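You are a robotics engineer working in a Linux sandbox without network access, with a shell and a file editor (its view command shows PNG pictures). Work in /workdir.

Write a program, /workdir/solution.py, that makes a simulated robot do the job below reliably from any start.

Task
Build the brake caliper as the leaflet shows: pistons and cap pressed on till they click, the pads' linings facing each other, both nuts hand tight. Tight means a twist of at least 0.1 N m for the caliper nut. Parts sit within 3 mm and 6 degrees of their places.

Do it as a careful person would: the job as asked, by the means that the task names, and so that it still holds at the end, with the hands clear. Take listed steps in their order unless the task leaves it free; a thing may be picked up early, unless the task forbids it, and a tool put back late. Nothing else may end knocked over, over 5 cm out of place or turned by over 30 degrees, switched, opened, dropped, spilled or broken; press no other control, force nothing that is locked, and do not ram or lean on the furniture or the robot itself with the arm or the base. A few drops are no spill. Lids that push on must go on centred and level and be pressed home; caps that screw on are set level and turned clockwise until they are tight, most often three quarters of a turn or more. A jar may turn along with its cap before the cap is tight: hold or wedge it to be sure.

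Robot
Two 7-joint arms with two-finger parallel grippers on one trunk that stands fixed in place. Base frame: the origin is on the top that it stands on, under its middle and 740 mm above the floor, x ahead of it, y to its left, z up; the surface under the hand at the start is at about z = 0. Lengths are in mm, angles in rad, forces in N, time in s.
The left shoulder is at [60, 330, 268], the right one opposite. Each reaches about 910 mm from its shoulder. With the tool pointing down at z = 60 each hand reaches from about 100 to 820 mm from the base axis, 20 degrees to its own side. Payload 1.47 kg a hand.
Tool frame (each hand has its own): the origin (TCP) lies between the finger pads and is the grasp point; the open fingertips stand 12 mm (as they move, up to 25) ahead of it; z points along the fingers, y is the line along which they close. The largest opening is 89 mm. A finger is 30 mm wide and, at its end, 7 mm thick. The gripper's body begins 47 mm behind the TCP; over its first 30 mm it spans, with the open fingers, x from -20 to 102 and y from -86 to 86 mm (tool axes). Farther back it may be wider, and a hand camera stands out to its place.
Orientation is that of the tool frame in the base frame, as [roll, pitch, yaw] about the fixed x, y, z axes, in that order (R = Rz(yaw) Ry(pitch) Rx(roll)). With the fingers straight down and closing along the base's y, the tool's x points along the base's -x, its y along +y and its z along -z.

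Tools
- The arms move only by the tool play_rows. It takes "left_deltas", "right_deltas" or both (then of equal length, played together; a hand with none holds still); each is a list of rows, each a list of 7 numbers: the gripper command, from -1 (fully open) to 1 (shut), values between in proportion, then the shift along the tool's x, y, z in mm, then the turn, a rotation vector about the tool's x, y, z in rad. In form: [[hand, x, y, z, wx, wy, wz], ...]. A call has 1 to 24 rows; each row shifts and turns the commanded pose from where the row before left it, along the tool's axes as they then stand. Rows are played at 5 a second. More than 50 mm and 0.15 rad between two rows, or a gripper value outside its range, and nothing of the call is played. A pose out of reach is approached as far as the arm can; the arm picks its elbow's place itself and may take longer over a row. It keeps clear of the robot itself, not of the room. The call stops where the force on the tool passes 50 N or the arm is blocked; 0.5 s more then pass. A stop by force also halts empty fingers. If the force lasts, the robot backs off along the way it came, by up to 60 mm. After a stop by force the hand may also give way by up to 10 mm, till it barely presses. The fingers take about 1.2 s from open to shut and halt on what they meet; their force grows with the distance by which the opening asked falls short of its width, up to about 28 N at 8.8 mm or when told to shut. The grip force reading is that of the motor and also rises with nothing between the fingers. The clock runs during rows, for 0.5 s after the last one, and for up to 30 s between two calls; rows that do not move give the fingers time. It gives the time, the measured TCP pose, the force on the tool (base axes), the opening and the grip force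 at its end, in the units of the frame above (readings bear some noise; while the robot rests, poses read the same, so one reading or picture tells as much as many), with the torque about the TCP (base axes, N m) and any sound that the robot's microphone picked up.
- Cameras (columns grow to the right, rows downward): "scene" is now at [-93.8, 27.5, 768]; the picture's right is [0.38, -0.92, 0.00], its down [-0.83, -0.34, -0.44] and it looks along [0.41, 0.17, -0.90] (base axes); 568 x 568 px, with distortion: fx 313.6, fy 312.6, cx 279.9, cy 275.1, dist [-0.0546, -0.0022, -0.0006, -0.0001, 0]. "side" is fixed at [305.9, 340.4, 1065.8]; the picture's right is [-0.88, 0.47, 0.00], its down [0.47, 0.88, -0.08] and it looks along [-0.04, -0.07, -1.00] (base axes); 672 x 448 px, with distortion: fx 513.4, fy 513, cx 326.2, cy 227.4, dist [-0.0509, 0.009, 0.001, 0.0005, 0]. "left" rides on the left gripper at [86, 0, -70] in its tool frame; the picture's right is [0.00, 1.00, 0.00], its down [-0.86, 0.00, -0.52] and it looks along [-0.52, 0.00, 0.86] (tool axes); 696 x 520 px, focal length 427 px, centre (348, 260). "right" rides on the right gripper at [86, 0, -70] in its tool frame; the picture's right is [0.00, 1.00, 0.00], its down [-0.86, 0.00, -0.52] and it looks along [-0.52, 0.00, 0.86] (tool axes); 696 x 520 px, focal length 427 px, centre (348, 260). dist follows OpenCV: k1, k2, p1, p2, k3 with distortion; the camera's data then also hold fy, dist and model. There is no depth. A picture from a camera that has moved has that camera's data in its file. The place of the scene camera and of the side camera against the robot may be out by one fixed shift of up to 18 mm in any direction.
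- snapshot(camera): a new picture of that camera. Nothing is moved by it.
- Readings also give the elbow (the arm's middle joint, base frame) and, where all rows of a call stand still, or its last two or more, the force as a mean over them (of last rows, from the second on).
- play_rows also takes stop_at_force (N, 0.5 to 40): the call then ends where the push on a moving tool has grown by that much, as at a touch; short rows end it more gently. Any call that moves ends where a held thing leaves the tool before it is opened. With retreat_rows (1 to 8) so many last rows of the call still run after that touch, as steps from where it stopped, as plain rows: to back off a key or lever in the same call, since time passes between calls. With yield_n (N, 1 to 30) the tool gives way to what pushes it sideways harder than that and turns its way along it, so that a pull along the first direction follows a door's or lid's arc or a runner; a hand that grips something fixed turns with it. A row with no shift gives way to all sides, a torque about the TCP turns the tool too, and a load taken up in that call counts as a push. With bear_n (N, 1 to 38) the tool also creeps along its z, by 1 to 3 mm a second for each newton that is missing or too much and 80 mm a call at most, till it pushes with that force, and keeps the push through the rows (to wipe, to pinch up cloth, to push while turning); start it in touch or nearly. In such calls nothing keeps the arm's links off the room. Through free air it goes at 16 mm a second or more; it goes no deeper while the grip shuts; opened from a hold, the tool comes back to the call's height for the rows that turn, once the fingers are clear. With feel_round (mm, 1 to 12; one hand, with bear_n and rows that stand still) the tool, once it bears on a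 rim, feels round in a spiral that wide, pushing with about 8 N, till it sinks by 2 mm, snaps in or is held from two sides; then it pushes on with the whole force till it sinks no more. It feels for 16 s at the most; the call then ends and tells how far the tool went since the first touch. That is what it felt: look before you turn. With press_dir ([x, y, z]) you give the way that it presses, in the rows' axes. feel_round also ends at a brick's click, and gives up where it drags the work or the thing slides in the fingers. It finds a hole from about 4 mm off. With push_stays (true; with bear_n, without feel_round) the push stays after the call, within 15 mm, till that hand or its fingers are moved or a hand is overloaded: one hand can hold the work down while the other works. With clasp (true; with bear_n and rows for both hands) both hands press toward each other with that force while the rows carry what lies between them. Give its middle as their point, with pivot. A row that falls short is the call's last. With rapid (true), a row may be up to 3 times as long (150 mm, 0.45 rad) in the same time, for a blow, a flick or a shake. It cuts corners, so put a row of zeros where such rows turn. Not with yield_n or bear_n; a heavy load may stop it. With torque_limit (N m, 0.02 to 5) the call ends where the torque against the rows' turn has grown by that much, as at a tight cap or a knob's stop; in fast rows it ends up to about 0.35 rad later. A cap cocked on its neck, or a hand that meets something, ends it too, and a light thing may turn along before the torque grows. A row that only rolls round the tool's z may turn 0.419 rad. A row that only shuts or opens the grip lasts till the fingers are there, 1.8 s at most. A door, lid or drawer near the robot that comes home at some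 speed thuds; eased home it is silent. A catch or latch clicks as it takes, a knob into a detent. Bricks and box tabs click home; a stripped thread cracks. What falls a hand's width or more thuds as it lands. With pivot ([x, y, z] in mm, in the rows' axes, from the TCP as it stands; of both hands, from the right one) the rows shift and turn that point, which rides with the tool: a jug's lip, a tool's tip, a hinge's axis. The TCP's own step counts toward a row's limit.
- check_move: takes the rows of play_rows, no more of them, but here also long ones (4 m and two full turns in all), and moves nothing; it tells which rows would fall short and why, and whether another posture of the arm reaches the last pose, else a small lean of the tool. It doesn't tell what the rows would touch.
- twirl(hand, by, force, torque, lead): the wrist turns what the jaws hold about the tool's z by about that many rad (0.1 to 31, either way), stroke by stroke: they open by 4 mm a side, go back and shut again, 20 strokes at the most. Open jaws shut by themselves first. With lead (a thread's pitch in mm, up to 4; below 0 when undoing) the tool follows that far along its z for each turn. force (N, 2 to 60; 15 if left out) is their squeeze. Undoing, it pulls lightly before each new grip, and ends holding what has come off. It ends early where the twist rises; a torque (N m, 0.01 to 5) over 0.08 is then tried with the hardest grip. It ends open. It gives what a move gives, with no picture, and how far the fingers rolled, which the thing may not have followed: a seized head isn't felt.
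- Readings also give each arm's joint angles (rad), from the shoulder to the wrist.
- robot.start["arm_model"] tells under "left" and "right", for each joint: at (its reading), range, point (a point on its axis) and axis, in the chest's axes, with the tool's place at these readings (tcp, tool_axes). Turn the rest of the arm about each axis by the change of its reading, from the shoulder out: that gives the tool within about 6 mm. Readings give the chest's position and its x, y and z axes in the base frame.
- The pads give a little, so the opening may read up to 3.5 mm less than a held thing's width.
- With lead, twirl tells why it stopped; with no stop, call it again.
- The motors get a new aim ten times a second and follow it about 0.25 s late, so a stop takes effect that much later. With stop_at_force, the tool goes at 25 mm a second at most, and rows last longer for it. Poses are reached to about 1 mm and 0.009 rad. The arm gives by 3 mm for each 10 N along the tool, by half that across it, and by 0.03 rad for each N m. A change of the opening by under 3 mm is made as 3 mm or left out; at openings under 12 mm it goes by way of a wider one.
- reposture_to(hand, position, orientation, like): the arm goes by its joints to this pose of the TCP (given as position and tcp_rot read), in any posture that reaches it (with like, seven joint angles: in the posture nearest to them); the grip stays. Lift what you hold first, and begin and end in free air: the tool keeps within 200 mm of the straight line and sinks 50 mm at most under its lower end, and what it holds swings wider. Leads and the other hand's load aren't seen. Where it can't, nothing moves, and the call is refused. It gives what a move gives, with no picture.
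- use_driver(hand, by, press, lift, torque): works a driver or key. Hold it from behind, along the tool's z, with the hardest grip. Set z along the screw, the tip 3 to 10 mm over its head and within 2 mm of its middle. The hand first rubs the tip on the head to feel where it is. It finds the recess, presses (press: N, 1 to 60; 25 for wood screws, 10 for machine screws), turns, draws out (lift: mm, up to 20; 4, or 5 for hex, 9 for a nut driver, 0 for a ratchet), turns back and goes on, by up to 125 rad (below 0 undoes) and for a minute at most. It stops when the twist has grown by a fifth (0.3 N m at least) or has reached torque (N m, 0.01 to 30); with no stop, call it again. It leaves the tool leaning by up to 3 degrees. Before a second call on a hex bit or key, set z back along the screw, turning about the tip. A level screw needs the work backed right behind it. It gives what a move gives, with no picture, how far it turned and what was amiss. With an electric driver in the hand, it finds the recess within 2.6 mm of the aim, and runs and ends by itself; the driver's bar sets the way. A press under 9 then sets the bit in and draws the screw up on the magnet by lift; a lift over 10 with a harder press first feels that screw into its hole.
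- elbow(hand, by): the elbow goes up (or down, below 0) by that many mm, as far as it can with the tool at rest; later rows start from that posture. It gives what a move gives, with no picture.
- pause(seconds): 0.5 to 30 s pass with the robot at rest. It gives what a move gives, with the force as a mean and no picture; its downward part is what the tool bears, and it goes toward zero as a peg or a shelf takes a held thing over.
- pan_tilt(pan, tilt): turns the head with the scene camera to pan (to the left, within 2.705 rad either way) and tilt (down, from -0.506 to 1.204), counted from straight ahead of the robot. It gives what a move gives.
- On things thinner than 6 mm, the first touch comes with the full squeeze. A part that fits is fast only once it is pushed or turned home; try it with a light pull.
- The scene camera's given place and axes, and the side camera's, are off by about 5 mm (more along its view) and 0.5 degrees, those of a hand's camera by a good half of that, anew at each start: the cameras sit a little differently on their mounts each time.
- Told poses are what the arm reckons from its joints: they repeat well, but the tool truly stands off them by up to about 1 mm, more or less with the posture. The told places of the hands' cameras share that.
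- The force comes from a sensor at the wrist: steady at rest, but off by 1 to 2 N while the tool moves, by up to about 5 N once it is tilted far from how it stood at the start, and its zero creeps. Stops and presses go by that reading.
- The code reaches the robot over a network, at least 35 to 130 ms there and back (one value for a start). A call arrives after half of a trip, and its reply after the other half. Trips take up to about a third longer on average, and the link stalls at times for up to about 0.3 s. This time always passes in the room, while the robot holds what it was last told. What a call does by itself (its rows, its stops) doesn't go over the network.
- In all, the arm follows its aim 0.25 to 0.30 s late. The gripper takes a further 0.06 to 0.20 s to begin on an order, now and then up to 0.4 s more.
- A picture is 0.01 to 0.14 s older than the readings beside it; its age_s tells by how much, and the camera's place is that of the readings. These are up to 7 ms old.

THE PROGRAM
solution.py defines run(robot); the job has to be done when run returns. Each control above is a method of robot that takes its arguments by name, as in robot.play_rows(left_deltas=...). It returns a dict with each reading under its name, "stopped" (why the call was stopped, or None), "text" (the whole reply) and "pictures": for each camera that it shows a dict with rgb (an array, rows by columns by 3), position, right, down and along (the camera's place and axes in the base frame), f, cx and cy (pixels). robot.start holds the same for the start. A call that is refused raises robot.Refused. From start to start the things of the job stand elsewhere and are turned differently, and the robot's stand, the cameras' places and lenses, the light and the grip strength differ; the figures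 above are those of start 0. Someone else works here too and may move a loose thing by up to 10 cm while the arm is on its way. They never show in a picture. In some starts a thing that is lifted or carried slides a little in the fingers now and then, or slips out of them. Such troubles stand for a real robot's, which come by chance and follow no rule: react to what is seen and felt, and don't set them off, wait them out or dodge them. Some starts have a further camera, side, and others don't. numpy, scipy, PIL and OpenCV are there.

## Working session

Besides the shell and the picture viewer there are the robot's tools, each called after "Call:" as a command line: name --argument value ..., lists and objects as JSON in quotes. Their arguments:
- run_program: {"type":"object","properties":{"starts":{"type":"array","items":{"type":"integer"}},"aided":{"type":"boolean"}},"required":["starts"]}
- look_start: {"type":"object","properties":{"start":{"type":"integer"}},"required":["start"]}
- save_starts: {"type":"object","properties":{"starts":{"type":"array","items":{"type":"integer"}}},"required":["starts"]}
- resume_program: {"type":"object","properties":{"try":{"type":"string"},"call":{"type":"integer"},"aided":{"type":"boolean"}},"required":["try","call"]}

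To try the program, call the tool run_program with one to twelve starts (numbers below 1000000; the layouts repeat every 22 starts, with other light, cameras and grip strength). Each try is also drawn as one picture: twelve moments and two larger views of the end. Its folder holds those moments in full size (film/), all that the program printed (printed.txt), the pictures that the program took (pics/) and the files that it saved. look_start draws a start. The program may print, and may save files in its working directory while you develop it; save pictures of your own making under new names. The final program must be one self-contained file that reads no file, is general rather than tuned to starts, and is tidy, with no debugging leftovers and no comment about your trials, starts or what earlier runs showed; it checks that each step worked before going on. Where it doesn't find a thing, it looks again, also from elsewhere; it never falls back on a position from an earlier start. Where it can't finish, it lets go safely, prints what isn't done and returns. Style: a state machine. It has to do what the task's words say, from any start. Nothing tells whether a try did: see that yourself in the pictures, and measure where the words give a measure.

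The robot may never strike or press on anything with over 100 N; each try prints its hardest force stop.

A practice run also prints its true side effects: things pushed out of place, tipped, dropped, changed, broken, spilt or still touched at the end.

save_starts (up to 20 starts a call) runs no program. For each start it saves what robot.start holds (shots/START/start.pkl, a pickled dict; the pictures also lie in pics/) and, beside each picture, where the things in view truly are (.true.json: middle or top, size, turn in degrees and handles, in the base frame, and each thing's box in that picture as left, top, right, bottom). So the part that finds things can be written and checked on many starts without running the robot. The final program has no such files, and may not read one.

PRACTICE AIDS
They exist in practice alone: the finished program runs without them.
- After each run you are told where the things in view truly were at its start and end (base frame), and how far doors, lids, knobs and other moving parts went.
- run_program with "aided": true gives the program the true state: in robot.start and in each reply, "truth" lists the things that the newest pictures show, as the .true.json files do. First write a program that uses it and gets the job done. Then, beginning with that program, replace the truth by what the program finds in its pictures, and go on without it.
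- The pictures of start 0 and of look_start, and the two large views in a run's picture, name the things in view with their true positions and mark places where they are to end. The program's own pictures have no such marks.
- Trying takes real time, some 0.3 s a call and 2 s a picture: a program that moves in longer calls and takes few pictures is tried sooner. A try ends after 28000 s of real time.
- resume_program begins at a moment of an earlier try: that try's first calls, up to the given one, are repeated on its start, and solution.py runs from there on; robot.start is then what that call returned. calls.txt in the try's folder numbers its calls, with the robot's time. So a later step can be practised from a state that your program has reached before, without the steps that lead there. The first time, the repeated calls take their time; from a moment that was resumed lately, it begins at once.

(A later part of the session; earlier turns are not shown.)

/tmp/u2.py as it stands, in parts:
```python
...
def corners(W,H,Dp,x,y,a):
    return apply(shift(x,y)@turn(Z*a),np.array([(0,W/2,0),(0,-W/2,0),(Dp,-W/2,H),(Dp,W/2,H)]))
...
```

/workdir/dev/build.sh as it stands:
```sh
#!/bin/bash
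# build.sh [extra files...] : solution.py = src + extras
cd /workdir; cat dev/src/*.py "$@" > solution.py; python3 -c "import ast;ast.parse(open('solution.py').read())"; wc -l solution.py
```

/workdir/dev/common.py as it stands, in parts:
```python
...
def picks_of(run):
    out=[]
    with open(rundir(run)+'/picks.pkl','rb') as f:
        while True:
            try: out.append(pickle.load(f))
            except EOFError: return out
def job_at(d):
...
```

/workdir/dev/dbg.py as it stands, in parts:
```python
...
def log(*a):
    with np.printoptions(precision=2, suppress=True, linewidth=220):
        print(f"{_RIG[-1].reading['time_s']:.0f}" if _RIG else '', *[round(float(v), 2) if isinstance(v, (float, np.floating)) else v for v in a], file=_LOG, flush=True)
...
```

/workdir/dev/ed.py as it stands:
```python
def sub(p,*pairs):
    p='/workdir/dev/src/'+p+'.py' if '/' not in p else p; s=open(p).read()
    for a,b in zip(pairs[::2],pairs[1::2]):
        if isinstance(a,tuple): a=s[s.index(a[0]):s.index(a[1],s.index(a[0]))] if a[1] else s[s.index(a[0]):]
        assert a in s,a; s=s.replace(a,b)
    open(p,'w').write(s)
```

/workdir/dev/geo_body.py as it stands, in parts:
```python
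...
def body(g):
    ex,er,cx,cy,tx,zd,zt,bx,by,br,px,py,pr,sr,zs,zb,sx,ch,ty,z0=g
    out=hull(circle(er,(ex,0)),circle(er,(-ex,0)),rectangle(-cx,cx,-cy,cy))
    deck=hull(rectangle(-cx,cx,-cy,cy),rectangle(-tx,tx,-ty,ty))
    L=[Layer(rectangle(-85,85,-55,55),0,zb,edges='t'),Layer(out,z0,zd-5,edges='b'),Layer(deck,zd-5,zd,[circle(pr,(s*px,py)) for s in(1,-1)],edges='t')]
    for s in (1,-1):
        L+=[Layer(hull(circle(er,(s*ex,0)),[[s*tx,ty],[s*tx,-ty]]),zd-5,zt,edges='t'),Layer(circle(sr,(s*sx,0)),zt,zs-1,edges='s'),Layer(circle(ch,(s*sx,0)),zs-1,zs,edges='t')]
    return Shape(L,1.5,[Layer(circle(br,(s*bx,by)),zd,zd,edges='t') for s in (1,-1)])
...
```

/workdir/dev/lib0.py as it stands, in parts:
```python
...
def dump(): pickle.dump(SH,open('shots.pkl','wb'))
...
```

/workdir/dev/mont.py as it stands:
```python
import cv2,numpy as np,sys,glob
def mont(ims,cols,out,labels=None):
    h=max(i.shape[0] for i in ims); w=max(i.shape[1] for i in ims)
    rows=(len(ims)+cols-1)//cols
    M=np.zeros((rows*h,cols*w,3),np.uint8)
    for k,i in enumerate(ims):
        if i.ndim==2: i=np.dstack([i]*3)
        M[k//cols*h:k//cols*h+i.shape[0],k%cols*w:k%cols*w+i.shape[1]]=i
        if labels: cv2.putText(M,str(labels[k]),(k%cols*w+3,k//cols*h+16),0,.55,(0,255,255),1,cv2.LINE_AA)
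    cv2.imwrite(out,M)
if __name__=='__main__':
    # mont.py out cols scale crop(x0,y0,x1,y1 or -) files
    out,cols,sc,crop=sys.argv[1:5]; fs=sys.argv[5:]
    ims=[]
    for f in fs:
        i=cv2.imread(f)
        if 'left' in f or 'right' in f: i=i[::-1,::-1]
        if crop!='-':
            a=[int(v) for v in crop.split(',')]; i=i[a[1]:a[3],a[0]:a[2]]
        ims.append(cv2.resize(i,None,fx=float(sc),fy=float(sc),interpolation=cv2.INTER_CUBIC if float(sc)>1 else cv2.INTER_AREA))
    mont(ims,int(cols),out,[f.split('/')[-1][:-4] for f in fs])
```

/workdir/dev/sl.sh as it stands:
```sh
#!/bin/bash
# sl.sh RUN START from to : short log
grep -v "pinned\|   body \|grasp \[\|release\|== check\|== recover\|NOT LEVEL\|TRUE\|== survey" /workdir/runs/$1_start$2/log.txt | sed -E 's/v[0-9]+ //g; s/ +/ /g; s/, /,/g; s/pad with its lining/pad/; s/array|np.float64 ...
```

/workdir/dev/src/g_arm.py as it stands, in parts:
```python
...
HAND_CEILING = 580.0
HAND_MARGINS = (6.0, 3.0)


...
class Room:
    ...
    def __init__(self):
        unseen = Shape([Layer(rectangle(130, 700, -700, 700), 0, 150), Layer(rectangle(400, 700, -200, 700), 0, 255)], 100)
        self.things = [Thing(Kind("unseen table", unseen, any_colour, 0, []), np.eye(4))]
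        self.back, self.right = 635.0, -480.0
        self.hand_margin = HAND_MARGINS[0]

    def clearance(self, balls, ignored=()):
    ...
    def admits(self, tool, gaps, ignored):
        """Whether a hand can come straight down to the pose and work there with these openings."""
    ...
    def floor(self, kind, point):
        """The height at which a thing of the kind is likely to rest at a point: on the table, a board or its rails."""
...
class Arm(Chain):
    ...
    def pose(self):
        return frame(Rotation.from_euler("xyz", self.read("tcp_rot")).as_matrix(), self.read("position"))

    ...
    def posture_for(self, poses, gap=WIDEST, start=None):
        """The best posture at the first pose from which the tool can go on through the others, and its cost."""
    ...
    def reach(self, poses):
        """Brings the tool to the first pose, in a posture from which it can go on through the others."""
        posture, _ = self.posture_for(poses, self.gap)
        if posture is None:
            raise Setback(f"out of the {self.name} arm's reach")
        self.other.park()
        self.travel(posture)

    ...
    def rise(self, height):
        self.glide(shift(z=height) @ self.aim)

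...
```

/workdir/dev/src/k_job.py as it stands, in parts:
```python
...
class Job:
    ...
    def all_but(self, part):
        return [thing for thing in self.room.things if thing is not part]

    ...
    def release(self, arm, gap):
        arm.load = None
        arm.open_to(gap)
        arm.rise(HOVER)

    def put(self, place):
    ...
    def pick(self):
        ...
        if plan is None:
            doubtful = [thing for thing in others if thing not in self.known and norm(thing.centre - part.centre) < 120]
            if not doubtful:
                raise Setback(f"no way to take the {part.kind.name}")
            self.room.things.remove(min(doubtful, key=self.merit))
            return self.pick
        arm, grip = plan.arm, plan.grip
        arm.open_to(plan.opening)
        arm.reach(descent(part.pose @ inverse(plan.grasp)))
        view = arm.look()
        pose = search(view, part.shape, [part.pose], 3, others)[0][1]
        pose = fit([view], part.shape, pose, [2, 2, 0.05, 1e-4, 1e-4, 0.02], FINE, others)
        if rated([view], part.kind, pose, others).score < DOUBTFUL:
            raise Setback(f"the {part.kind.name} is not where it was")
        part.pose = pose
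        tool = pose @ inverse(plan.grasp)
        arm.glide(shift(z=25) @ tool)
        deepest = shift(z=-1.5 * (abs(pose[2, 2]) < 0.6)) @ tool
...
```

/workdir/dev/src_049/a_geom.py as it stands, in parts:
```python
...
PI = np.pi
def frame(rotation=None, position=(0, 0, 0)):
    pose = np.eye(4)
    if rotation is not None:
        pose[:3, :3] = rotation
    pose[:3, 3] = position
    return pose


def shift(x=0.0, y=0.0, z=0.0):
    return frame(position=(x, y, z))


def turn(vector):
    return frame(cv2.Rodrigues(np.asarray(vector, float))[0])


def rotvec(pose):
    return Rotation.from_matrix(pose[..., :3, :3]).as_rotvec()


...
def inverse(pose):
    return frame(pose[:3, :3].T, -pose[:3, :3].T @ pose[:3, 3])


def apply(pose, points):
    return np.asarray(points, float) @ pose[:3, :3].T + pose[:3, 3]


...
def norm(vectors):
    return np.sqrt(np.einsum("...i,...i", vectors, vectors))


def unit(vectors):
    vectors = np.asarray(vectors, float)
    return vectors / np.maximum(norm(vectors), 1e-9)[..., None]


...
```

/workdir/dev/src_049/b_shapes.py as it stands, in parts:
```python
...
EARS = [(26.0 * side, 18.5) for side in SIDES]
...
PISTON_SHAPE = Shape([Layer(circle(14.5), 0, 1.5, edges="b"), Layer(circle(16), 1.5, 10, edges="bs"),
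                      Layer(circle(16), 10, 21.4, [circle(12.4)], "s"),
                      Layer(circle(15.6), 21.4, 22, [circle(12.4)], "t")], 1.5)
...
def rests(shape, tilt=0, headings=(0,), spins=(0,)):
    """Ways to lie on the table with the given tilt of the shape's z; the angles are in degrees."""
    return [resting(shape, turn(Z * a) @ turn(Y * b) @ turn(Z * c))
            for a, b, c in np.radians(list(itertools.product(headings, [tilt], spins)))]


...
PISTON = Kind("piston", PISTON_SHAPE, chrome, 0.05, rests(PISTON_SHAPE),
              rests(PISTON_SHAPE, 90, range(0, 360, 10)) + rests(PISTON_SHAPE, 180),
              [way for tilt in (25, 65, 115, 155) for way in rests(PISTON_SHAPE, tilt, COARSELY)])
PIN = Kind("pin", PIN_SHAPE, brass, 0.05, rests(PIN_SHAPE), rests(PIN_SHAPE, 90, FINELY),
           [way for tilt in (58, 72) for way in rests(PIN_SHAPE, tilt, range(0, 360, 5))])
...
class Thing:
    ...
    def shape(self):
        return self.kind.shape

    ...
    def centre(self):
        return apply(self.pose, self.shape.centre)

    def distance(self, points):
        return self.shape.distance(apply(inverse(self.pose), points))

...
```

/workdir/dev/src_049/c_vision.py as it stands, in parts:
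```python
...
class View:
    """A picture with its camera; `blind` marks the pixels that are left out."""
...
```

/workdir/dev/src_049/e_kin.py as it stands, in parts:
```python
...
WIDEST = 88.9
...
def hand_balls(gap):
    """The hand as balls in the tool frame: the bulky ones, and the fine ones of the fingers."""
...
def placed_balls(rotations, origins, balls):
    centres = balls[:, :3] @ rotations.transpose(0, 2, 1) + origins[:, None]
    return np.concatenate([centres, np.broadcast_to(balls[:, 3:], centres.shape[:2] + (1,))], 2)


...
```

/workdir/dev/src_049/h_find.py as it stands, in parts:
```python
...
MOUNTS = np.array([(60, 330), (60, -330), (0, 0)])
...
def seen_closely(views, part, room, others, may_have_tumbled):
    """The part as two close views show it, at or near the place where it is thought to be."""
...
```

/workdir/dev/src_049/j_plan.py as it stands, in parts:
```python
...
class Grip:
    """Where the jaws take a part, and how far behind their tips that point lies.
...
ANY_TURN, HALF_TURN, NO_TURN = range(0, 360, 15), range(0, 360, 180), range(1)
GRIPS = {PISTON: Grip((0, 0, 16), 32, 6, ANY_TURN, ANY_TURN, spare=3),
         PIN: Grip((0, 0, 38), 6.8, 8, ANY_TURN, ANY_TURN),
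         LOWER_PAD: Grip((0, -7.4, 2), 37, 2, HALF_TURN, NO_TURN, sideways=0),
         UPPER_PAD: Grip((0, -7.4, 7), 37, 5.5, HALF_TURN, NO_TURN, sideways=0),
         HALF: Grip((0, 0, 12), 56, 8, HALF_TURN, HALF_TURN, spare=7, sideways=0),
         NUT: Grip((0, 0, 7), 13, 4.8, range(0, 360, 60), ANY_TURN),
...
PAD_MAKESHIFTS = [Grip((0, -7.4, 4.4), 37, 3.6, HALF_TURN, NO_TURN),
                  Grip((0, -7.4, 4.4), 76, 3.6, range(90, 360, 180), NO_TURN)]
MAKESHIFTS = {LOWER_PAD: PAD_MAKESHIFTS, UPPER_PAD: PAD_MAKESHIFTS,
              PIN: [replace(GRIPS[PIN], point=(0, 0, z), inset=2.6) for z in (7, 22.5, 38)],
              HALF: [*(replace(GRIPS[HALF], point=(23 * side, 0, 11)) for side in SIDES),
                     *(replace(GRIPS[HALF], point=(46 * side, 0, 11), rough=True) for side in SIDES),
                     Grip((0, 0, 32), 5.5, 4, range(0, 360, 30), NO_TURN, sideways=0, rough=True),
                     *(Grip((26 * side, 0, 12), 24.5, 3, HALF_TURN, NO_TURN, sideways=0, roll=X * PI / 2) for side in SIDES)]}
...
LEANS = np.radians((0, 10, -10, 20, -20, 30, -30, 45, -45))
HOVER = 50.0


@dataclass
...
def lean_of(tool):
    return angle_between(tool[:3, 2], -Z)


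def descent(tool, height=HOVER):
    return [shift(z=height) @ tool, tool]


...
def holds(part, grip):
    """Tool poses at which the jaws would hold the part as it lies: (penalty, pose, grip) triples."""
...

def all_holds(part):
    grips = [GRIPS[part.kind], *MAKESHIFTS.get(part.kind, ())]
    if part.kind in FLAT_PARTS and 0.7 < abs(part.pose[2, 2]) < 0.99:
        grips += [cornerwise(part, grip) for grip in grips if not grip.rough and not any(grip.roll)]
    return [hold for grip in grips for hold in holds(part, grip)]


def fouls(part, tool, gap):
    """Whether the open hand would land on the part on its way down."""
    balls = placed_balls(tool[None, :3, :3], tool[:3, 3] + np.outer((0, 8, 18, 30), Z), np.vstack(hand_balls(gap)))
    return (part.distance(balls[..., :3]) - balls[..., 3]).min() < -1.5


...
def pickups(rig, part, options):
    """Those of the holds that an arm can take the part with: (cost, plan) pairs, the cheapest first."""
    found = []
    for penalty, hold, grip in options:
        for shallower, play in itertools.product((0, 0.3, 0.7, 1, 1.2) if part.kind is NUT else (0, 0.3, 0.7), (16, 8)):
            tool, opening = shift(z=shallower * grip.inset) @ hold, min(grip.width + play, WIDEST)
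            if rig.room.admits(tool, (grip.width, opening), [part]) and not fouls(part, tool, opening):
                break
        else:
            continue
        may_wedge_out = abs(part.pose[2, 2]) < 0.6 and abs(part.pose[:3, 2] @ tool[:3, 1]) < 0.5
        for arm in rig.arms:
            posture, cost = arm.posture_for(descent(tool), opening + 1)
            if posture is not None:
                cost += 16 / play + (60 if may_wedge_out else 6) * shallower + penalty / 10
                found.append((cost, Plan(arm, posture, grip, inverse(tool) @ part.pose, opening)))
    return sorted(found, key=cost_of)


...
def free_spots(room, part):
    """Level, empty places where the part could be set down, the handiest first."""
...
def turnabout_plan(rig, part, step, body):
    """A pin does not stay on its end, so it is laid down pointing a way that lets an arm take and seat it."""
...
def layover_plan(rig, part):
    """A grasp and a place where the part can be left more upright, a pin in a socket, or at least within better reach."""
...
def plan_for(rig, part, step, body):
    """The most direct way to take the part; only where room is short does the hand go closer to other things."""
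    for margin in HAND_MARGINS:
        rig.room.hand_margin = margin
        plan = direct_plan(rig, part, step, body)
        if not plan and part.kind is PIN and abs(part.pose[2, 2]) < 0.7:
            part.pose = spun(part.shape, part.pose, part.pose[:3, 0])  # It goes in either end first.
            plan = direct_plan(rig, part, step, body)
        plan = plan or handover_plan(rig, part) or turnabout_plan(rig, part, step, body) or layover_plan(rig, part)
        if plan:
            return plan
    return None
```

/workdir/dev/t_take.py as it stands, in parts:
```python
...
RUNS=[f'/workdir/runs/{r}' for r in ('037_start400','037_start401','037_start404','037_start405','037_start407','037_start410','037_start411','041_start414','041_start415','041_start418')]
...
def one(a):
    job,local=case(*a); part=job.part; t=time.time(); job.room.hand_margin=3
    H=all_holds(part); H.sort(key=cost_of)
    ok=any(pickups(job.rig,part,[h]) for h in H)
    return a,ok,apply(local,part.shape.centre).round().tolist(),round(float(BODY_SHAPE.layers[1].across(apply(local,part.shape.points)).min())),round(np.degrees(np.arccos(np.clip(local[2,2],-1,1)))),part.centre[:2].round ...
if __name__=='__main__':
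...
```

```bash
cd /workdir/dev; python3 - <<'E'
from ed import sub
sub('j_plan','''                  Grip((0, -7.4, 4.4), 76, 3.6, range(90, 360, 180), NO_TURN)]
''','''                  Grip((0, -7.4, 4.4), 76, 3.6, range(90, 360, 180), NO_TURN),
                  *(Grip((x, 0.2, 4.4), 52.2, 3.6, HALF_TURN, NO_TURN, rough=True) for x, _ in EARS)]
''','''def all_holds(part):
    grips = [GRIPS[part.kind], *MAKESHIFTS.get(part.kind, ())]
''','''def endwise(part):
    """A grip on the two ends of a round part that lies on its side."""
    up, length = unit(part.pose[2, :3] * [1, 1, 0]), np.ptp(part.shape.corners[:, 2])
    inset = min(6, part.shape.corners[:, 0].max() - 0.8)
    return Grip(Z * length / 2, length, inset, HALF_TURN, NO_TURN, roll=rotvec(frame(np.c_[np.cross(Z, up), Z, up])), rough=True)


def all_holds(part):
    grips = [GRIPS[part.kind], *MAKESHIFTS.get(part.kind, ())]
    if part.kind in (PISTON, PIN) and abs(part.pose[2, 2]) < 0.2:
        grips.append(endwise(part))
''')
E
OMP_NUM_THREADS=1 timeout 560 python3 t_take.py 60 up piston pin
```

```text
up 59 / 60 33s
    36 [102.0, -19.0, 14.0] 6 13 [153.0, 243.0]
piston 56 / 60 34s
    6 [-1.0, 52.0, 29.0] 5 90 [256.0, 173.0]
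    43 [65.0, -47.0, 29.0] 10 90 [151.0, 66.0]
    51 [-50.0, -49.0, 24.0] 7 0 [133.0, 239.0]
    57 [-18.0, 45.0, 29.0] 2 90 [248.0, -28.0]
pin 45 / 60 44s
    2 [-52.0, 63.0, 3.0] 33 90 [213.0, 95.0]
    11 [117.0, 24.0, 3.0] 32 90 [242.0, 93.0]
    14 [-36.0, 41.0, 16.0] 8 90 [268.0, 250.0]
    17 [-74.0, -23.0, 16.0] 9 90 [291.0, 49.0]
    19 [111.0, -45.0, 3.0] 34 90 [153.0, 235.0]
    24 [63.0, 64.0, 3.0] 38 90 [319.0, 162.0]
    26 [-69.0, -86.0, 3.0] 46 90 [323.0, 312.0]
    33 [18.0, 82.0, 3.0] 31 90 [187.0, -67.0]
    34 [97.0, -51.0, 3.0] 33 90 [219.0, 96.0]
    41 [94.0, -32.0, 3.0] 17 90 [182.0, 102.0]
    44 [-88.0, 71.0, 3.0] 42 90 [282.0, 309.0]
    47 [121.0, -36.0, 3.0] 50 90 [96.0, 27.0]
    50 [-25.0, -47.0, 16.0] 7 90 [191.0, -152.0]
    51 [-50.0, -49.0, 16.0] 20 90 [132.0, 239.0]
    57 [-54.0, -33.0, 16.0] 2 90 [270.0, 55.0]
```

```bash
cd /workdir/dev; cat > t.py <<'E'
from common import *
import time
def pic(run,n):
    f=f'/workdir/runs/{run}/pics/{n}.png'; c=json.load(open(f[:-3]+'json')); c['rgb']=cv2.imread(f)[:,:,::-1].copy()
    return View(c,frame(np.transpose([c[k] for k in ('right','down','along')]),c['position']))
d=next(p for p in picks_of('/workdir/runs/037_start410') if p['done']==5); job=job_at(d); part=job.part
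job.room.things=[t for t in job.room.things if t is part or t in job.known]
V=[pic('049_start454',n) for n in ('757_left','760_left')]
part.pose=shift(325,165,12)@turn(Z*-PI/4)
f=seen_closely(V,part,job.room,job.all_but(part),True); print(f.centre,f.score,np.degrees(rotvec(f.pose)),job.body.centre)
part.pose=f.pose; t=time.time(); p=plan_for(job.rig,part,job.step,job.body); print(time.time()-t)
if p: print(p.arm.name,p.grip,p.opening,np.degrees(lean_of(part.pose@inverse(p.grasp))),p.layover,job.room.hand_margin)
E
python3 t.py; grep -n "pan_tilt" ../runs/049_start454/calls.txt | head -3; sed -n 292,312p ../runs/049_start454/calls.txt | tr '\n' ' '
```

```text
[324.46 164.    20.46] 0.8133158012705413 [ -7.6   -1.86 -45.69] [314.16 103.12  59.79]
9.27627968788147
9:9 16.5 s pan_tilt
297:297 483.7 s pan_tilt
342:342 599.9 s pan_tilt
292 476.6 s reposture_to 293 477.8 s reposture_to 294 479.8 s reposture_to 295 481.4 s reposture_to 296 482.7 s reposture_to 297 483.7 s pan_tilt 298 483.8 s snapshot 299 489.2 s reposture_to 300 491.6 s reposture_to 301 492.6 s pause 302 492.7 s snapshot 303 494.0 s reposture_to 304 496.0 s reposture_to 305 497.0 s pause 306 497.1 s snapshot 307 499.3 s reposture_to 308 502.2 s reposture_to 309 504.6 s reposture_to 310 506.0 s reposture_to 311 508.3 s reposture_to 312 509.9 s reposture_to 
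```

```bash
cd /workdir/dev; cat >> t.py <<'E'
import collections
pickle.dump(part.pose,open('/tmp/p454.pkl','wb'))
C=collections.defaultdict(list)
for pen,hold,g in all_holds(part):
    for sh in (0,.3,.7):
        tool=shift(z=sh*g.inset)@hold; op=min(g.width+8,WIDEST); r=[]
        for balls in zip(hand_balls(g.width),hand_balls(op)):
            B=placed_balls(tool[None,:3,:3],tool[:3,3]+np.outer((0,8,18,30),Z),np.vstack(balls)); r.append(job.room.clearance(B,[part]).min())
        C[(tuple(g.point),round(g.width,1))].append((min(r[0]-3,r[1]-.3),*r,sh,np.degrees(lean_of(tool)),fouls(part,tool,op)))
for k,v in C.items(): print(k,np.array(sorted(v)[-2:]))
E
python3 t.py
```

```text
[324.46 164.    20.46] 0.8133158012705413 [ -7.6   -1.86 -45.69] [314.16 103.12  59.79]
11.039657354354858
((0, -7.4, 7), 37) [[-1.7  21.62 -1.4   0.3  49.84  1.  ]
 [-1.7  21.62 -1.4   0.7  49.84  1.  ]]
((0, -7.4, 4.4), 37) [[-0.64 10.08 -0.34  0.7  25.27  1.  ]
 [-0.64 10.08 -0.34  0.7  25.27  1.  ]]
((0, -7.4, 4.4), 76) [[-1.45 25.29 -1.15  0.7  26.49  0.  ]
 [-1.45 30.21 -1.15  0.7  26.49  0.  ]]
((26.0, 0.2, 4.4), 52.2) [[-12.17  -2.49 -11.87   0.    25.27   0.  ]
 [-12.17  -2.49 -11.87   0.    25.27   0.  ]]
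((-26.0, 0.2, 4.4), 52.2) [[ 6.15 27.95  6.45  0.7  35.04  0.  ]
 [ 6.15 30.33  6.45  0.7  35.04  0.  ]]
```

```bash
cd /workdir/dev; cat > t.py <<'E'
from common import *
d=next(p for p in picks_of('/workdir/runs/037_start410') if p['done']==5); job=job_at(d); part=job.part
job.room.things=[t for t in job.room.things if t is part or t in job.known]
part.pose=pickle.load(open('/tmp/p454.pkl','rb'))
P=pickups(job.rig,part,all_holds(part)); print([(round(c,1),p.arm.name,round(np.degrees(lean_of(part.pose@inverse(p.grasp))))) for c,p in P])
print(free_spots(job.room,part))
for t in job.room.things: print(t.kind.name,t.centre)
E
python3 t.py
```

```text
[]
[array([ 360., -280.,    0.]), array([ 180., -280.,    0.]), array([ 280., -320.,    0.]), array([ 220., -320.,    0.]), array([ 340., -340.,    0.]), array([ 180., -360.,    0.]), array([ 280., -380.,    0.]), array([180., 480.,   0.]), array([ 380., -380.,    0.]), array([ 220., -400.,    0.]), array([ 320., -420.,    0.]), array([ 260., -440.,    0.])]
leaflet [554.99 217.36 131.  ]
cloth [ 570.45 -163.98   55.  ]
caliper body [314.16 103.12  59.79]
pad board [324.04 334.37  11.47]
parts board [ 323.83 -116.19    8.99]
pad with its lining up [314.63 105.28  64.15]
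pad with its lining down [324.46 164.    20.46]
outer half [ 236.73 -195.9    25.8 ]
piston [330.99  93.45  48.72]
piston [294.79 101.11  48.83]
pin [343.84 117.8   60.26]
pin [292.96 128.55  60.42]
cap [ 416.16 -195.45    6.5 ]
nut [274.17 -28.62  14.99]
nut [ 321.99 -223.3     5.91]
```

```bash
cd /workdir/dev; cat > t.py <<'E'
from common import *
d=next(p for p in picks_of('/workdir/runs/037_start410') if p['done']==5); job=job_at(d); part=job.part
job.room.things=[t for t in job.room.things if t is part or t in job.known]
part.pose=pickle.load(open('/tmp/p454.pkl','rb'))
for pen,hold,g in all_holds(part):
    if g.point[0]!=-26: continue
    op=g.width+8
    print(round(pen),round(np.degrees(lean_of(hold))),hold[:3,2],[(job.room.admits(shift(z=sh*g.inset)@hold,(g.width,op),[part]),bool(fouls(part,shift(z=sh*g.inset)@hold,op))) for sh in (0,.7)],[round(a.posture_for(descent(hold),op)[1],1) for a in job.rig.arms])
E
python3 t.py
```

```text
61 8 [-0.02 -0.13 -0.99] [(False, False), (False, False)] [inf, inf]
46 8 [-0.02 -0.13 -0.99] [(True, False), (True, False)] [inf, inf]
61 8 [-0.02 -0.13 -0.99] [(True, False), (True, False)] [inf, inf]
61 8 [-0.14 -0.01 -0.99] [(True, False), (True, False)] [inf, inf]
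61 8 [-0.14 -0.01 -0.99] [(False, False), (False, False)] [inf, inf]
46 8 [-0.14 -0.01 -0.99] [(False, False), (False, False)] [inf, inf]
46 16 [ 0.1  -0.25 -0.96] [(True, False), (True, False)] [inf, inf]
61 16 [ 0.1  -0.25 -0.96] [(True, False), (True, False)] [inf, inf]
61 16 [ 0.1  -0.25 -0.96] [(False, False), (False, False)] [np.float64(6.7), np.float64(7.8)]
61 17 [-0.26  0.12 -0.96] [(False, False), (False, False)] [inf, inf]
61 17 [-0.26  0.12 -0.96] [(False, False), (False, False)] [inf, inf]
46 17 [-0.26  0.12 -0.96] [(False, False), (False, False)] [inf, inf]
46 25 [ 0.22 -0.37 -0.9 ] [(True, False), (True, False)] [inf, inf]
61 25 [ 0.22 -0.37 -0.9 ] [(False, False), (False, False)] [np.float64(10.3), np.float64(7.6)]
61 26 [-0.37  0.24 -0.9 ] [(False, False), (False, False)] [inf, inf]
46 26 [-0.37  0.24 -0.9 ] [(False, False), (False, False)] [inf, inf]
46 35 [ 0.33 -0.47 -0.82] [(True, False), (True, False)] [inf, inf]
61 35 [ 0.33 -0.47 -0.82] [(False, False), (False, False)] [np.float64(9.6), np.float64(7.8)]
61 41 [-0.51  0.41 -0.76] [(False, False), (False, False)] [inf, inf]
46 41 [-0.51  0.41 -0.76] [(False, False), (False, False)] [inf, inf]
46 50 [ 0.48 -0.6  -0.64] [(False, False), (False, False)] [inf, inf]
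61 50 [ 0.48 -0.6  -0.64] [(False, False), (False, False)] [inf, inf]
61 8 [-0.02 -0.13 -0.99] [(False, False), (False, False)] [inf, inf]
61 8 [-0.02 -0.13 -0.99] [(True, False), (True, False)] [inf, inf]
46 8 [-0.02 -0.13 -0.99] [(True, False), (True, False)] [inf, inf]
61 16 [ 0.1  -0.25 -0.96] [(False, False), (False, False)] [np.float64(7.2), np.float64(7.9)]
61 16 [ 0.1  -0.25 -0.96] [(True, False), (True, False)] [inf, inf]
46 16 [ 0.1  -0.25 -0.96] [(True, False), (True, False)] [inf, inf]
61 8 [-0.14 -0.01 -0.99] [(True, False), (True, False)] [inf, inf]
46 8 [-0.14 -0.01 -0.99] [(False, False), (False, False)] [inf, inf]
61 8 [-0.14 -0.01 -0.99] [(False, False), (False, False)] [inf, inf]
61 25 [ 0.22 -0.37 -0.9 ] [(False, False), (False, False)] [np.float64(10.4), np.float64(7.7)]
46 25 [ 0.22 -0.37 -0.9 ] [(True, False), (True, False)] [inf, inf]
46 17 [-0.26  0.12 -0.96] [(False, False), (False, False)] [inf, inf]
61 17 [-0.26  0.12 -0.96] [(False, False), (False, False)] [inf, inf]
61 17 [-0.26  0.12 -0.96] [(False, False), (False, False)] [inf, inf]
61 35 [ 0.33 -0.47 -0.82] [(False, False), (False, False)] [np.float64(10.0), np.float64(7.9)]
46 35 [ 0.33 -0.47 -0.82] [(True, False), (True, False)] [inf, inf]
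46 26 [-0.37  0.24 -0.9 ] [(False, False), (False, False)] [inf, inf]
61 26 [-0.37  0.24 -0.9 ] [(False, False), (False, False)] [inf, inf]
61 50 [ 0.48 -0.6  -0.64] [(False, False), (False, False)] [inf, inf]
46 50 [ 0.48 -0.6  -0.64] [(True, False), (True, False)] [inf, inf]
46 41 [-0.51  0.41 -0.76] [(False, False), (False, False)] [inf, inf]
61 41 [-0.51  0.41 -0.76] [(False, False), (False, False)] [inf, inf]
```

```bash
cd /workdir/dev; grep -n "HAND_MARGINS\|hand_margin\|^HOVER" src/*.py *.py | grep -v "^solution"; python3 - <<'E'
from ed import sub
sub('g_arm','''HAND_MARGINS = (6.0, 3.0)
''','''HOVER = 50.0
HAND_MARGINS, HOVERS = (6.0, 3.0), (HOVER, 115.0)
''','''        self.hand_margin = HAND_MARGINS[0]
''','''        self.hand_margin, self.hover = HAND_MARGINS[0], HOVER
''')
sub('j_plan','''HOVER = 50.0
''','','''            posture, cost = arm.posture_for(descent(tool), opening + 1)
''','''            posture, cost = arm.posture_for(descent(tool, rig.room.hover), opening + 1)
''','''    """The most direct way to take the part; only where room is short does the hand go closer to other things."""
    for margin in HAND_MARGINS:
        rig.room.hand_margin = margin
''','''    """The most direct way to take the part; where room is short the hand comes from higher up and goes closer to things."""
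    for margin, hover in itertools.product(HAND_MARGINS, HOVERS):
        rig.room.hand_margin, rig.room.hover = margin, hover
''')
sub('k_job','''        arm.reach(descent(part.pose @ inverse(plan.grasp)))
''','''        arm.reach(descent(part.pose @ inverse(plan.grasp), self.room.hover))
''','''        arm.rise(HOVER)
        return self.insert if''','''        arm.rise(self.room.hover)
        return self.insert if''')
sub('/workdir/dev/t_take.py','''    ok=any(pickups(job.rig,part,[h]) for h in H)
''','''    ok=False
    for job.room.hover in HOVERS: ok=ok or any(pickups(job.rig,part,[h]) for h in H)
''')
E
OMP_NUM_THREADS=1 timeout 570 python3 t_take.py 60 up piston pin half cap
```

```text
src/g_arm.py:7:HAND_MARGINS = (6.0, 3.0)
src/g_arm.py:21:        self.hand_margin = HAND_MARGINS[0]
src/g_arm.py:36:            for balls, margin in zip(hand_balls(gap), (self.hand_margin, 0.3)):
src/g_arm.py:112:    def spare(self, postures, other_posture, gap, hand_margin=15.0, berth=0.0):
src/g_arm.py:127:                       self.room.clearance(hand, [self.load]) - hand_margin - berth,
src/j_plan.py:46:HOVER = 50.0
src/j_plan.py:319:    for margin in HAND_MARGINS:
src/j_plan.py:320:        rig.room.hand_margin = margin
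t_take.py:26:    job,local=case(*a); part=job.part; t=time.time(); job.room.hand_margin=3
up 59 / 60 42s
    36 [102.0, -19.0, 14.0] 6 13 [153.0, 243.0]
piston 59 / 60 50s
    51 [-50.0, -49.0, 24.0] 7 0 [133.0, 239.0]
pin 49 / 60 62s
    2 [-52.0, 63.0, 3.0] 33 90 [213.0, 95.0]
    19 [111.0, -45.0, 3.0] 34 90 [153.0, 235.0]
    24 [63.0, 64.0, 3.0] 38 90 [319.0, 162.0]
    26 [-69.0, -86.0, 3.0] 46 90 [323.0, 312.0]
    33 [18.0, 82.0, 3.0] 31 90 [187.0, -67.0]
    34 [97.0, -51.0, 3.0] 33 90 [219.0, 96.0]
    41 [94.0, -32.0, 3.0] 17 90 [182.0, 102.0]
    44 [-88.0, 71.0, 3.0] 42 90 [282.0, 309.0]
    47 [121.0, -36.0, 3.0] 50 90 [96.0, 27.0]
    50 [-25.0, -47.0, 16.0] 7 90 [191.0, -152.0]
    57 [-54.0, -33.0, 16.0] 2 90 [270.0, 55.0]
half 60 / 60 58s
cap 52 / 60 87s
    3 [78.0, 16.0, 19.0] 3 90 [133.0, 4.0]
    12 [-81.0, -64.0, 6.0] 46 90 [175.0, -29.0]
    32 [-69.0, 22.0, 19.0] 1 90 [192.0, 55.0]
    39 [-95.0, -39.0, 6.0] 33 90 [359.0, 229.0]
    48 [4.0, 39.0, 19.0] 2 90 [247.0, 76.0]
    51 [-50.0, -49.0, 20.0] 17 0 [132.0, 239.0]
    54 [-109.0, 15.0, 6.0] 31 90 [222.0, 312.0]
    59 [-100.0, -25.0, 6.0] 27 90 [364.0, 215.0]
```

```bash
cd /workdir/dev; ls ../shots | tr '\n' ' '; python3 build_resume.py 454 5 314 103 -12 320 170 100 40 1; cat exp_drop.py
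```

```text
0 1 10 11 12 13 14 15 16 17 18 19 2 20 21 22 23 24 25 3 4 44 5 6 7 8 9 2283 solution.py


# ---- practice: let parts fall on the way and record how they come to rest
def drop_on_way(job, rng, tilt=0.3):
    arm, step, part = job.plan.arm, job.step, job.part
    _, seat, way = approach(arm, job.plan.grasp, part, step, job.body)
    if seat is None:
        way = descent(job.plan.layover @ inverse(job.plan.grasp))
    goal, _ = arm.posture_for(way, arm.gap)
    route = arm.level_route_to(goal) or arm.route_to(goal)
    k = rng.integers(len(route))
    for q in route[:k]: arm.swing(q)
    arm.move(arm.pose @ turn(Y * rng.uniform(-tilt, tilt)) @ turn(X * rng.uniform(-tilt, tilt) / 2), 10)
    to = arm.aim.copy(); d = arm.tool(route[k])[:3, 3] - to[:3, 3]; to[:3, 3] += d * min(1, 75 / norm(d))
    rows = arm.rows_to(to, 20)
    arm.load = None; arm.command = 1 - 2 * (GRIPS[part.kind].width + 10) / WIDEST
    for r in rows: r[0] = arm.command
    log('DROP', part.kind.name, k, len(route), arm.pose[:3, 3])
    arm.play(rows); arm.aim = arm.pose; arm.withdraw()

def run(robot):
    job = Job(robot); rng = np.random.default_rng(int(abs(robot.start['pictures']['left']['f']) * 1000))
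    job.scan_room(); job.survey(); job.inspect_body()
    steps = job.steps
    for i in (6, 4, 5, 0, 2, 7, 9):
        job.steps = [steps[i]]
        try:
            job.inspect(); job.pick(); drop_on_way(job, rng)
            job.room.things.remove(job.part)
        except job.mishaps as e:
            for arm in job.rig.arms:
                arm.load = None; arm.withdraw()
    job.steps = steps
    log('OVERVIEWS', len(_SHOTS)); T = {}
    _l = Arm.look
    def look(self):
        v = _l(self)
        for t in self.rig.call('pause', seconds=0.5).get('truth') or []: T[t['name'], tuple(t['centre'])] = t
        return v
    Arm.look = look
    job.setbacks = 1; job.overviews()
    out = []
    for t in list(T.values()):
        if t['name'] in _TN.values() and all(norm(x.centre - t['centre']) > 6 for x in job.room.things):
            try:
                n = len(_SHOTS); job.views_of(np.array(t['centre']), 190); out.append((n, t))
                print(t['name'][-6:], t['centre'], t['tilt'])
            except job.mishaps as e: pass
    pickle.dump((out, T), open('drops.pkl', 'wb'))
```

Call:
resume_program --try "049_start454" --call 296 --aided true

```text
start 454: the program ran to its end; ended at 732 s after 130 calls; force stops 0; side effects: none; picture: runs/051_start454/film.png
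truly, at the start (base frame, mm): caliper body middle [314.0, 103.0, 60.0], turned -12.0 degrees; pad pin middle [275.0, 290.0, 32.0], turned -90.0 degrees; brake pad middle [371.0, 390.0, 23.0], turned -90.0 degrees; pad pin middle [275.0, 250.0, 32.0], turned -90.0 degrees; brake pad middle [371.0, 280.0, 23.0], turned 90.0 degrees; outer caliper half middle [237.0, -196.0, 27.0], turned 143.0 degrees; brake piston middle [275.0, 410.0, 20.0], turned -90.0 degrees; caliper nut middle [321.0, -220.0, 10.0], turned -88.0 degrees; brake piston middle [275.0, 347.0, 20.0], turned -90.0 degrees; caliper nut middle [274.0, -29.0, 15.0], turned 147.0 degrees; bleed nipple cap middle [412.0, -197.0, 16.0], turned 72.0 degrees; brake caliper leaflet middle [555.0, 216.0, 133.0], turned -91.0 degrees; caliper parts board middle [325.0, -116.0, 9.0], turned -91.0 degrees; orange t-shirt middle [567.0, -148.0, 44.0], its own corners (two of the hem, then the upper outer ends) [[473.0, -156.0, 4.0], [577.0, -129.0, 2.0], [486.0, -277.0, 12.0], [498.0, -88.0, 1.0]], the middle of its top edge [677.0, -180.0, 5.0], 12% lying open; brake pad board middle [325.0, 335.0, 12.0], turned -90.0 degrees
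truly, at the end (base frame, mm): caliper body middle [314.0, 103.0, 60.0], turned -12.0 degrees; pad pin middle [293.0, 128.0, 61.0], turned 73.0 degrees; brake pad middle [315.0, 105.0, 65.0], turned -12.0 degrees; pad pin middle [344.0, 117.0, 61.0], turned -72.0 degrees; brake pad middle [315.0, 104.0, 74.0], turned 168.0 degrees; outer caliper half middle [237.0, -196.0, 27.0], turned 143.0 degrees; brake piston middle [295.0, 101.0, 49.0], turned -129.0 degrees; caliper nut middle [321.0, -220.0, 10.0], turned -88.0 degrees; brake piston middle [331.0, 93.0, 49.0], turned -133.0 degrees; caliper nut middle [274.0, -29.0, 15.0], turned 147.0 degrees; bleed nipple cap middle [412.0, -197.0, 16.0], turned 72.0 degrees; caliper parts board middle [325.0, -116.0, 9.0], turned -91.0 degrees; brake caliper leaflet middle [555.0, 216.0, 133.0], turned -91.0 degrees; brake pad board middle [325.0, 335.0, 12.0], turned -90.0 degrees; orange t-shirt middle [567.0, -148.0, 44.0], its own corners (two of the hem, then the upper outer ends) [[473.0, -156.0, 4.0], [577.0, -129.0, 2.0], [486.0, -277.0, 12.0], [498.0, -88.0, 1.0]], the middle of its top edge [677.0, -180.0, 5.0], 12% lying open
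step done: True
```

```bash
cd /workdir/dev; ./sl.sh 051 454; cp solution_049.py ../solution.py
```

```text
569 == inspect ning down cpu8 [325.5 164.5 17.7] tilt 9.5 score 0.89
604 == pick ning down cpu11 left [22.5 0.2 23.3] lean 9.5 gap 52.5 27.5 q6 1.0 ('LAYOVER',([ 180.11,-279.81,0. ]),(0.0))
622 == set_down ning down cpu0
659 == inspect ning down cpu12 [ 179.8 -279.8 4.2] tilt 0.0 score 0.9
707 == pick ning down cpu4 left [ 1.5 7.4 27.4] lean 10.0 gap 36.9 27.0 q6 1.2 
725 == insert ning down cpu1 q6 0.76
```

```bash
cd /workdir/dev; grep -n "def gap_to_bases" -B3 -A12 src/e_kin.py; cat exp_stress4.py; cat build_stress.sh
```

```text
75-    return (np.sqrt(np.maximum(square, 0)) - a[..., :, None, 3] - b[..., None, :, 3]).min((-1, -2))
76-
77-
78:def gap_to_bases(balls):
79-    """The least distance to the zone round the arms' bases that the robot keeps the fingers out of."""
80-    x, y, z, radii = np.moveaxis(balls, -1, 0)
81-    return (np.maximum(np.hypot(x - 78, np.abs(y) - 330) - 69.5, np.abs(z - 63) - 31.5) - radii).min(-1)
82-
83-
84-class Chain:
85-    """One arm's joints and links. Postures are stacks of seven joint readings."""
86-
87-    def __init__(self, model, chest):
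88-        self.mirror = np.sign(model["axis"][0][2])
89-        self.signs = np.array([self.mirror, 1] * 3 + [self.mirror])
90-        self.shoulder = np.add(model["point"][0], chest)


# ---- practice: forced drops within the whole job
_rng = []
_insert = Job.insert
_DROPPED = set()
def _forced(job):
    arm, step, part = job.plan.arm, job.step, job.part
    if not _rng:
        _rng.append(np.random.default_rng(int(abs(job.rig.robot.start['pictures']['left']['f']) * 1000)))
    rng = _rng[0]; first = id(step) not in _DROPPED; _DROPPED.add(id(step))
    if not first:
        return _insert(job)
    _, seat, way = approach(arm, job.plan.grasp, part, step, job.body)
    goal, _ = arm.posture_for(way, arm.gap)
    route = arm.level_route_to(goal) or arm.route_to(goal)
    k = max(rng.integers(-1, len(route)), 0)
    for q in route[:k]: arm.swing(q)
    arm.move(arm.pose @ turn(Y * rng.uniform(-.2, .2)) @ turn(X * rng.uniform(-.1, .1)), 10)
    to = arm.aim.copy(); d = arm.tool(route[k])[:3, 3] - to[:3, 3]; to[:3, 3] += d * min(1, rng.uniform(10, 75) / norm(d))
    rows = arm.rows_to(to, norm(to[:3, 3] - arm.aim[:3, 3]) / 3.5)
    arm.load = None; arm.command = 1 - 2 * (GRIPS[part.kind].width + 10) / WIDEST
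    for r in rows: r[0] = arm.command
    log('DROP', part.kind.name, k, len(route), arm.pose[:3, 3])
    arm.play(rows); arm.aim = arm.pose; part.pose = arm.pose @ arm.grasp
    raise Setback(f"FORCED")
Job.insert = _forced
_steps = leaflet_steps
def leaflet_steps(): return _steps()[6:7]
#!/bin/bash
cd /workdir/dev; python3 - <<'F'
s=open('src/j_plan.py').read(); s=s[s.index('def handover_plan'):s.index('def layover_plan')]
s=s.replace('def handover_plan','def _reverse_plan').replace(' or part.pose[2, 2] > 0.2','').replace('Thing(part.kind, np.eye(4))','Thing(part.kind, turn(PI * X))')
open('/tmp/rev.py','w').write('\n\n'+s)
F
./build.sh /workdir/dev/dbg.py /tmp/rev.py /workdir/dev/exp_stress.py
```

```bash
cd /workdir/dev; cat > t_roll.py <<'E'
from t_take import *
def rolled(seed):
    rng=np.random.default_rng(seed); d=next(p for p in picks_of(RUNS[seed%len(RUNS)]) if p['done']==seed//10%2); job=job_at(d); part=job.part
    job.room.things=[t for t in job.room.things if t is part or t in job.known]; a,b=part.centre,job.body.centre
    def free(pose):
        w=apply(pose,PISTON_SHAPE.points)
        hit=[t.kind.name for t in job.room.things if t is not part and t.distance(w+.8*Z).min()<0]
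        if norm(MOUNTS[:,None]-w[:,:2]).min()<60: hit.append('base')
        return hit
    while True:
        p=(a+(b-a)*rng.random())[:2]+rng.normal(0,20,2); ang=rng.uniform(0,7); way=turn(Z*ang)@rests(PISTON_SHAPE,90)[0]; dirn=turn(Z*ang)[:2,1]
        lvl=job.room.floor(PISTON,p); pose=shift(*p,lvl)@way
        if free(pose): continue
        for s in range(int(rng.uniform(50,300))):
            p=p+dirn; f=job.room.floor(PISTON,p)
            if f<lvl and not free(shift(*p,f)@way): lvl=f
            hit=free(shift(*p,lvl)@way)
            if hit: break
            pose=shift(*p,lvl)@way
        if p[0]>60 and job.room.floor(PISTON,pose[:3,3])>=lvl: part.pose=pose; return job,hit
def two(s):
    job,hit=rolled(s); part=job.part; job.room.hand_margin=3; H=sorted(all_holds(part),key=cost_of); ok=False
    for job.room.hover in HOVERS: ok=ok or any(pickups(job.rig,part,[h]) for h in H)
    job.room.hover=50; old=ok and any(pickups(job.rig,part,[h]) for h in H if not h[2].rough)
    return s,ok,old,hit,part.centre.round().tolist()
if __name__=='__main__':
    R=Pool(2).map(two,range(160),1); print(sum(r[2] for r in R),sum(r[1] for r in R),len(R))
    for r in R:
        if not r[1]: print(r)
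E
OMP_NUM_THREADS=1 timeout 570 python3 t_roll.py
```

```text
99 147 160
(10, False, False, [], [130.0, 267.0, 16.0])
(15, False, False, ['pad with its lining down'], [327.0, 253.0, 25.0])
(23, False, False, ['base'], [81.0, 253.0, 16.0])
(70, False, False, ['base'], [77.0, 254.0, 16.0])
(81, False, False, ['pad board'], [149.0, 393.0, 25.0])
(104, False, False, ['pad board'], [193.0, 371.0, 25.0])
(121, False, False, ['pad board'], [157.0, 371.0, 25.0])
(131, False, False, ['pad board'], [183.0, 304.0, 16.0])
(140, False, False, [], [86.0, -19.0, 16.0])
(141, False, False, ['pad board'], [147.0, 306.0, 16.0])
(149, False, False, ['pad board'], [185.0, 360.0, 25.0])
(150, False, False, ['base'], [109.0, 268.0, 16.0])
(157, False, False, ['base'], [105.0, 268.0, 16.0])
```

```bash
cd /workdir/dev; sed -e 's/turn(Y \* rng.uniform(-.2, .2))/turn(Y * rng.choice((-1, 1)) * rng.uniform(.25, .4))/' -e 's/\[6:7\]/[0:3]/' exp_stress4.py > exp_stress5.py; cat >> exp_stress5.py <<'E'
_plan_for, _all_holds, _ONLY = plan_for, all_holds, set()
def plan_for(rig, part, step, body):
    global all_holds
    if abs(part.pose[2, 2]) < .2 and id(step) not in _ONLY:
        _ONLY.add(id(step)); all_holds = lambda p: list(holds(p, endwise(p)))
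        try:
            for rig.room.hover in HOVERS[::-1]:
                plan = turnabout_plan(rig, part, step, body) or layover_plan(rig, part)
                log('ENDWISE', bool(plan))
                if plan: return plan
        finally: all_holds = _all_holds
    return _plan_for(rig, part, step, body)
E
./build.sh /workdir/dev/dbg.py /workdir/dev/exp_stress5.py
```

```text
2304 solution.py
```

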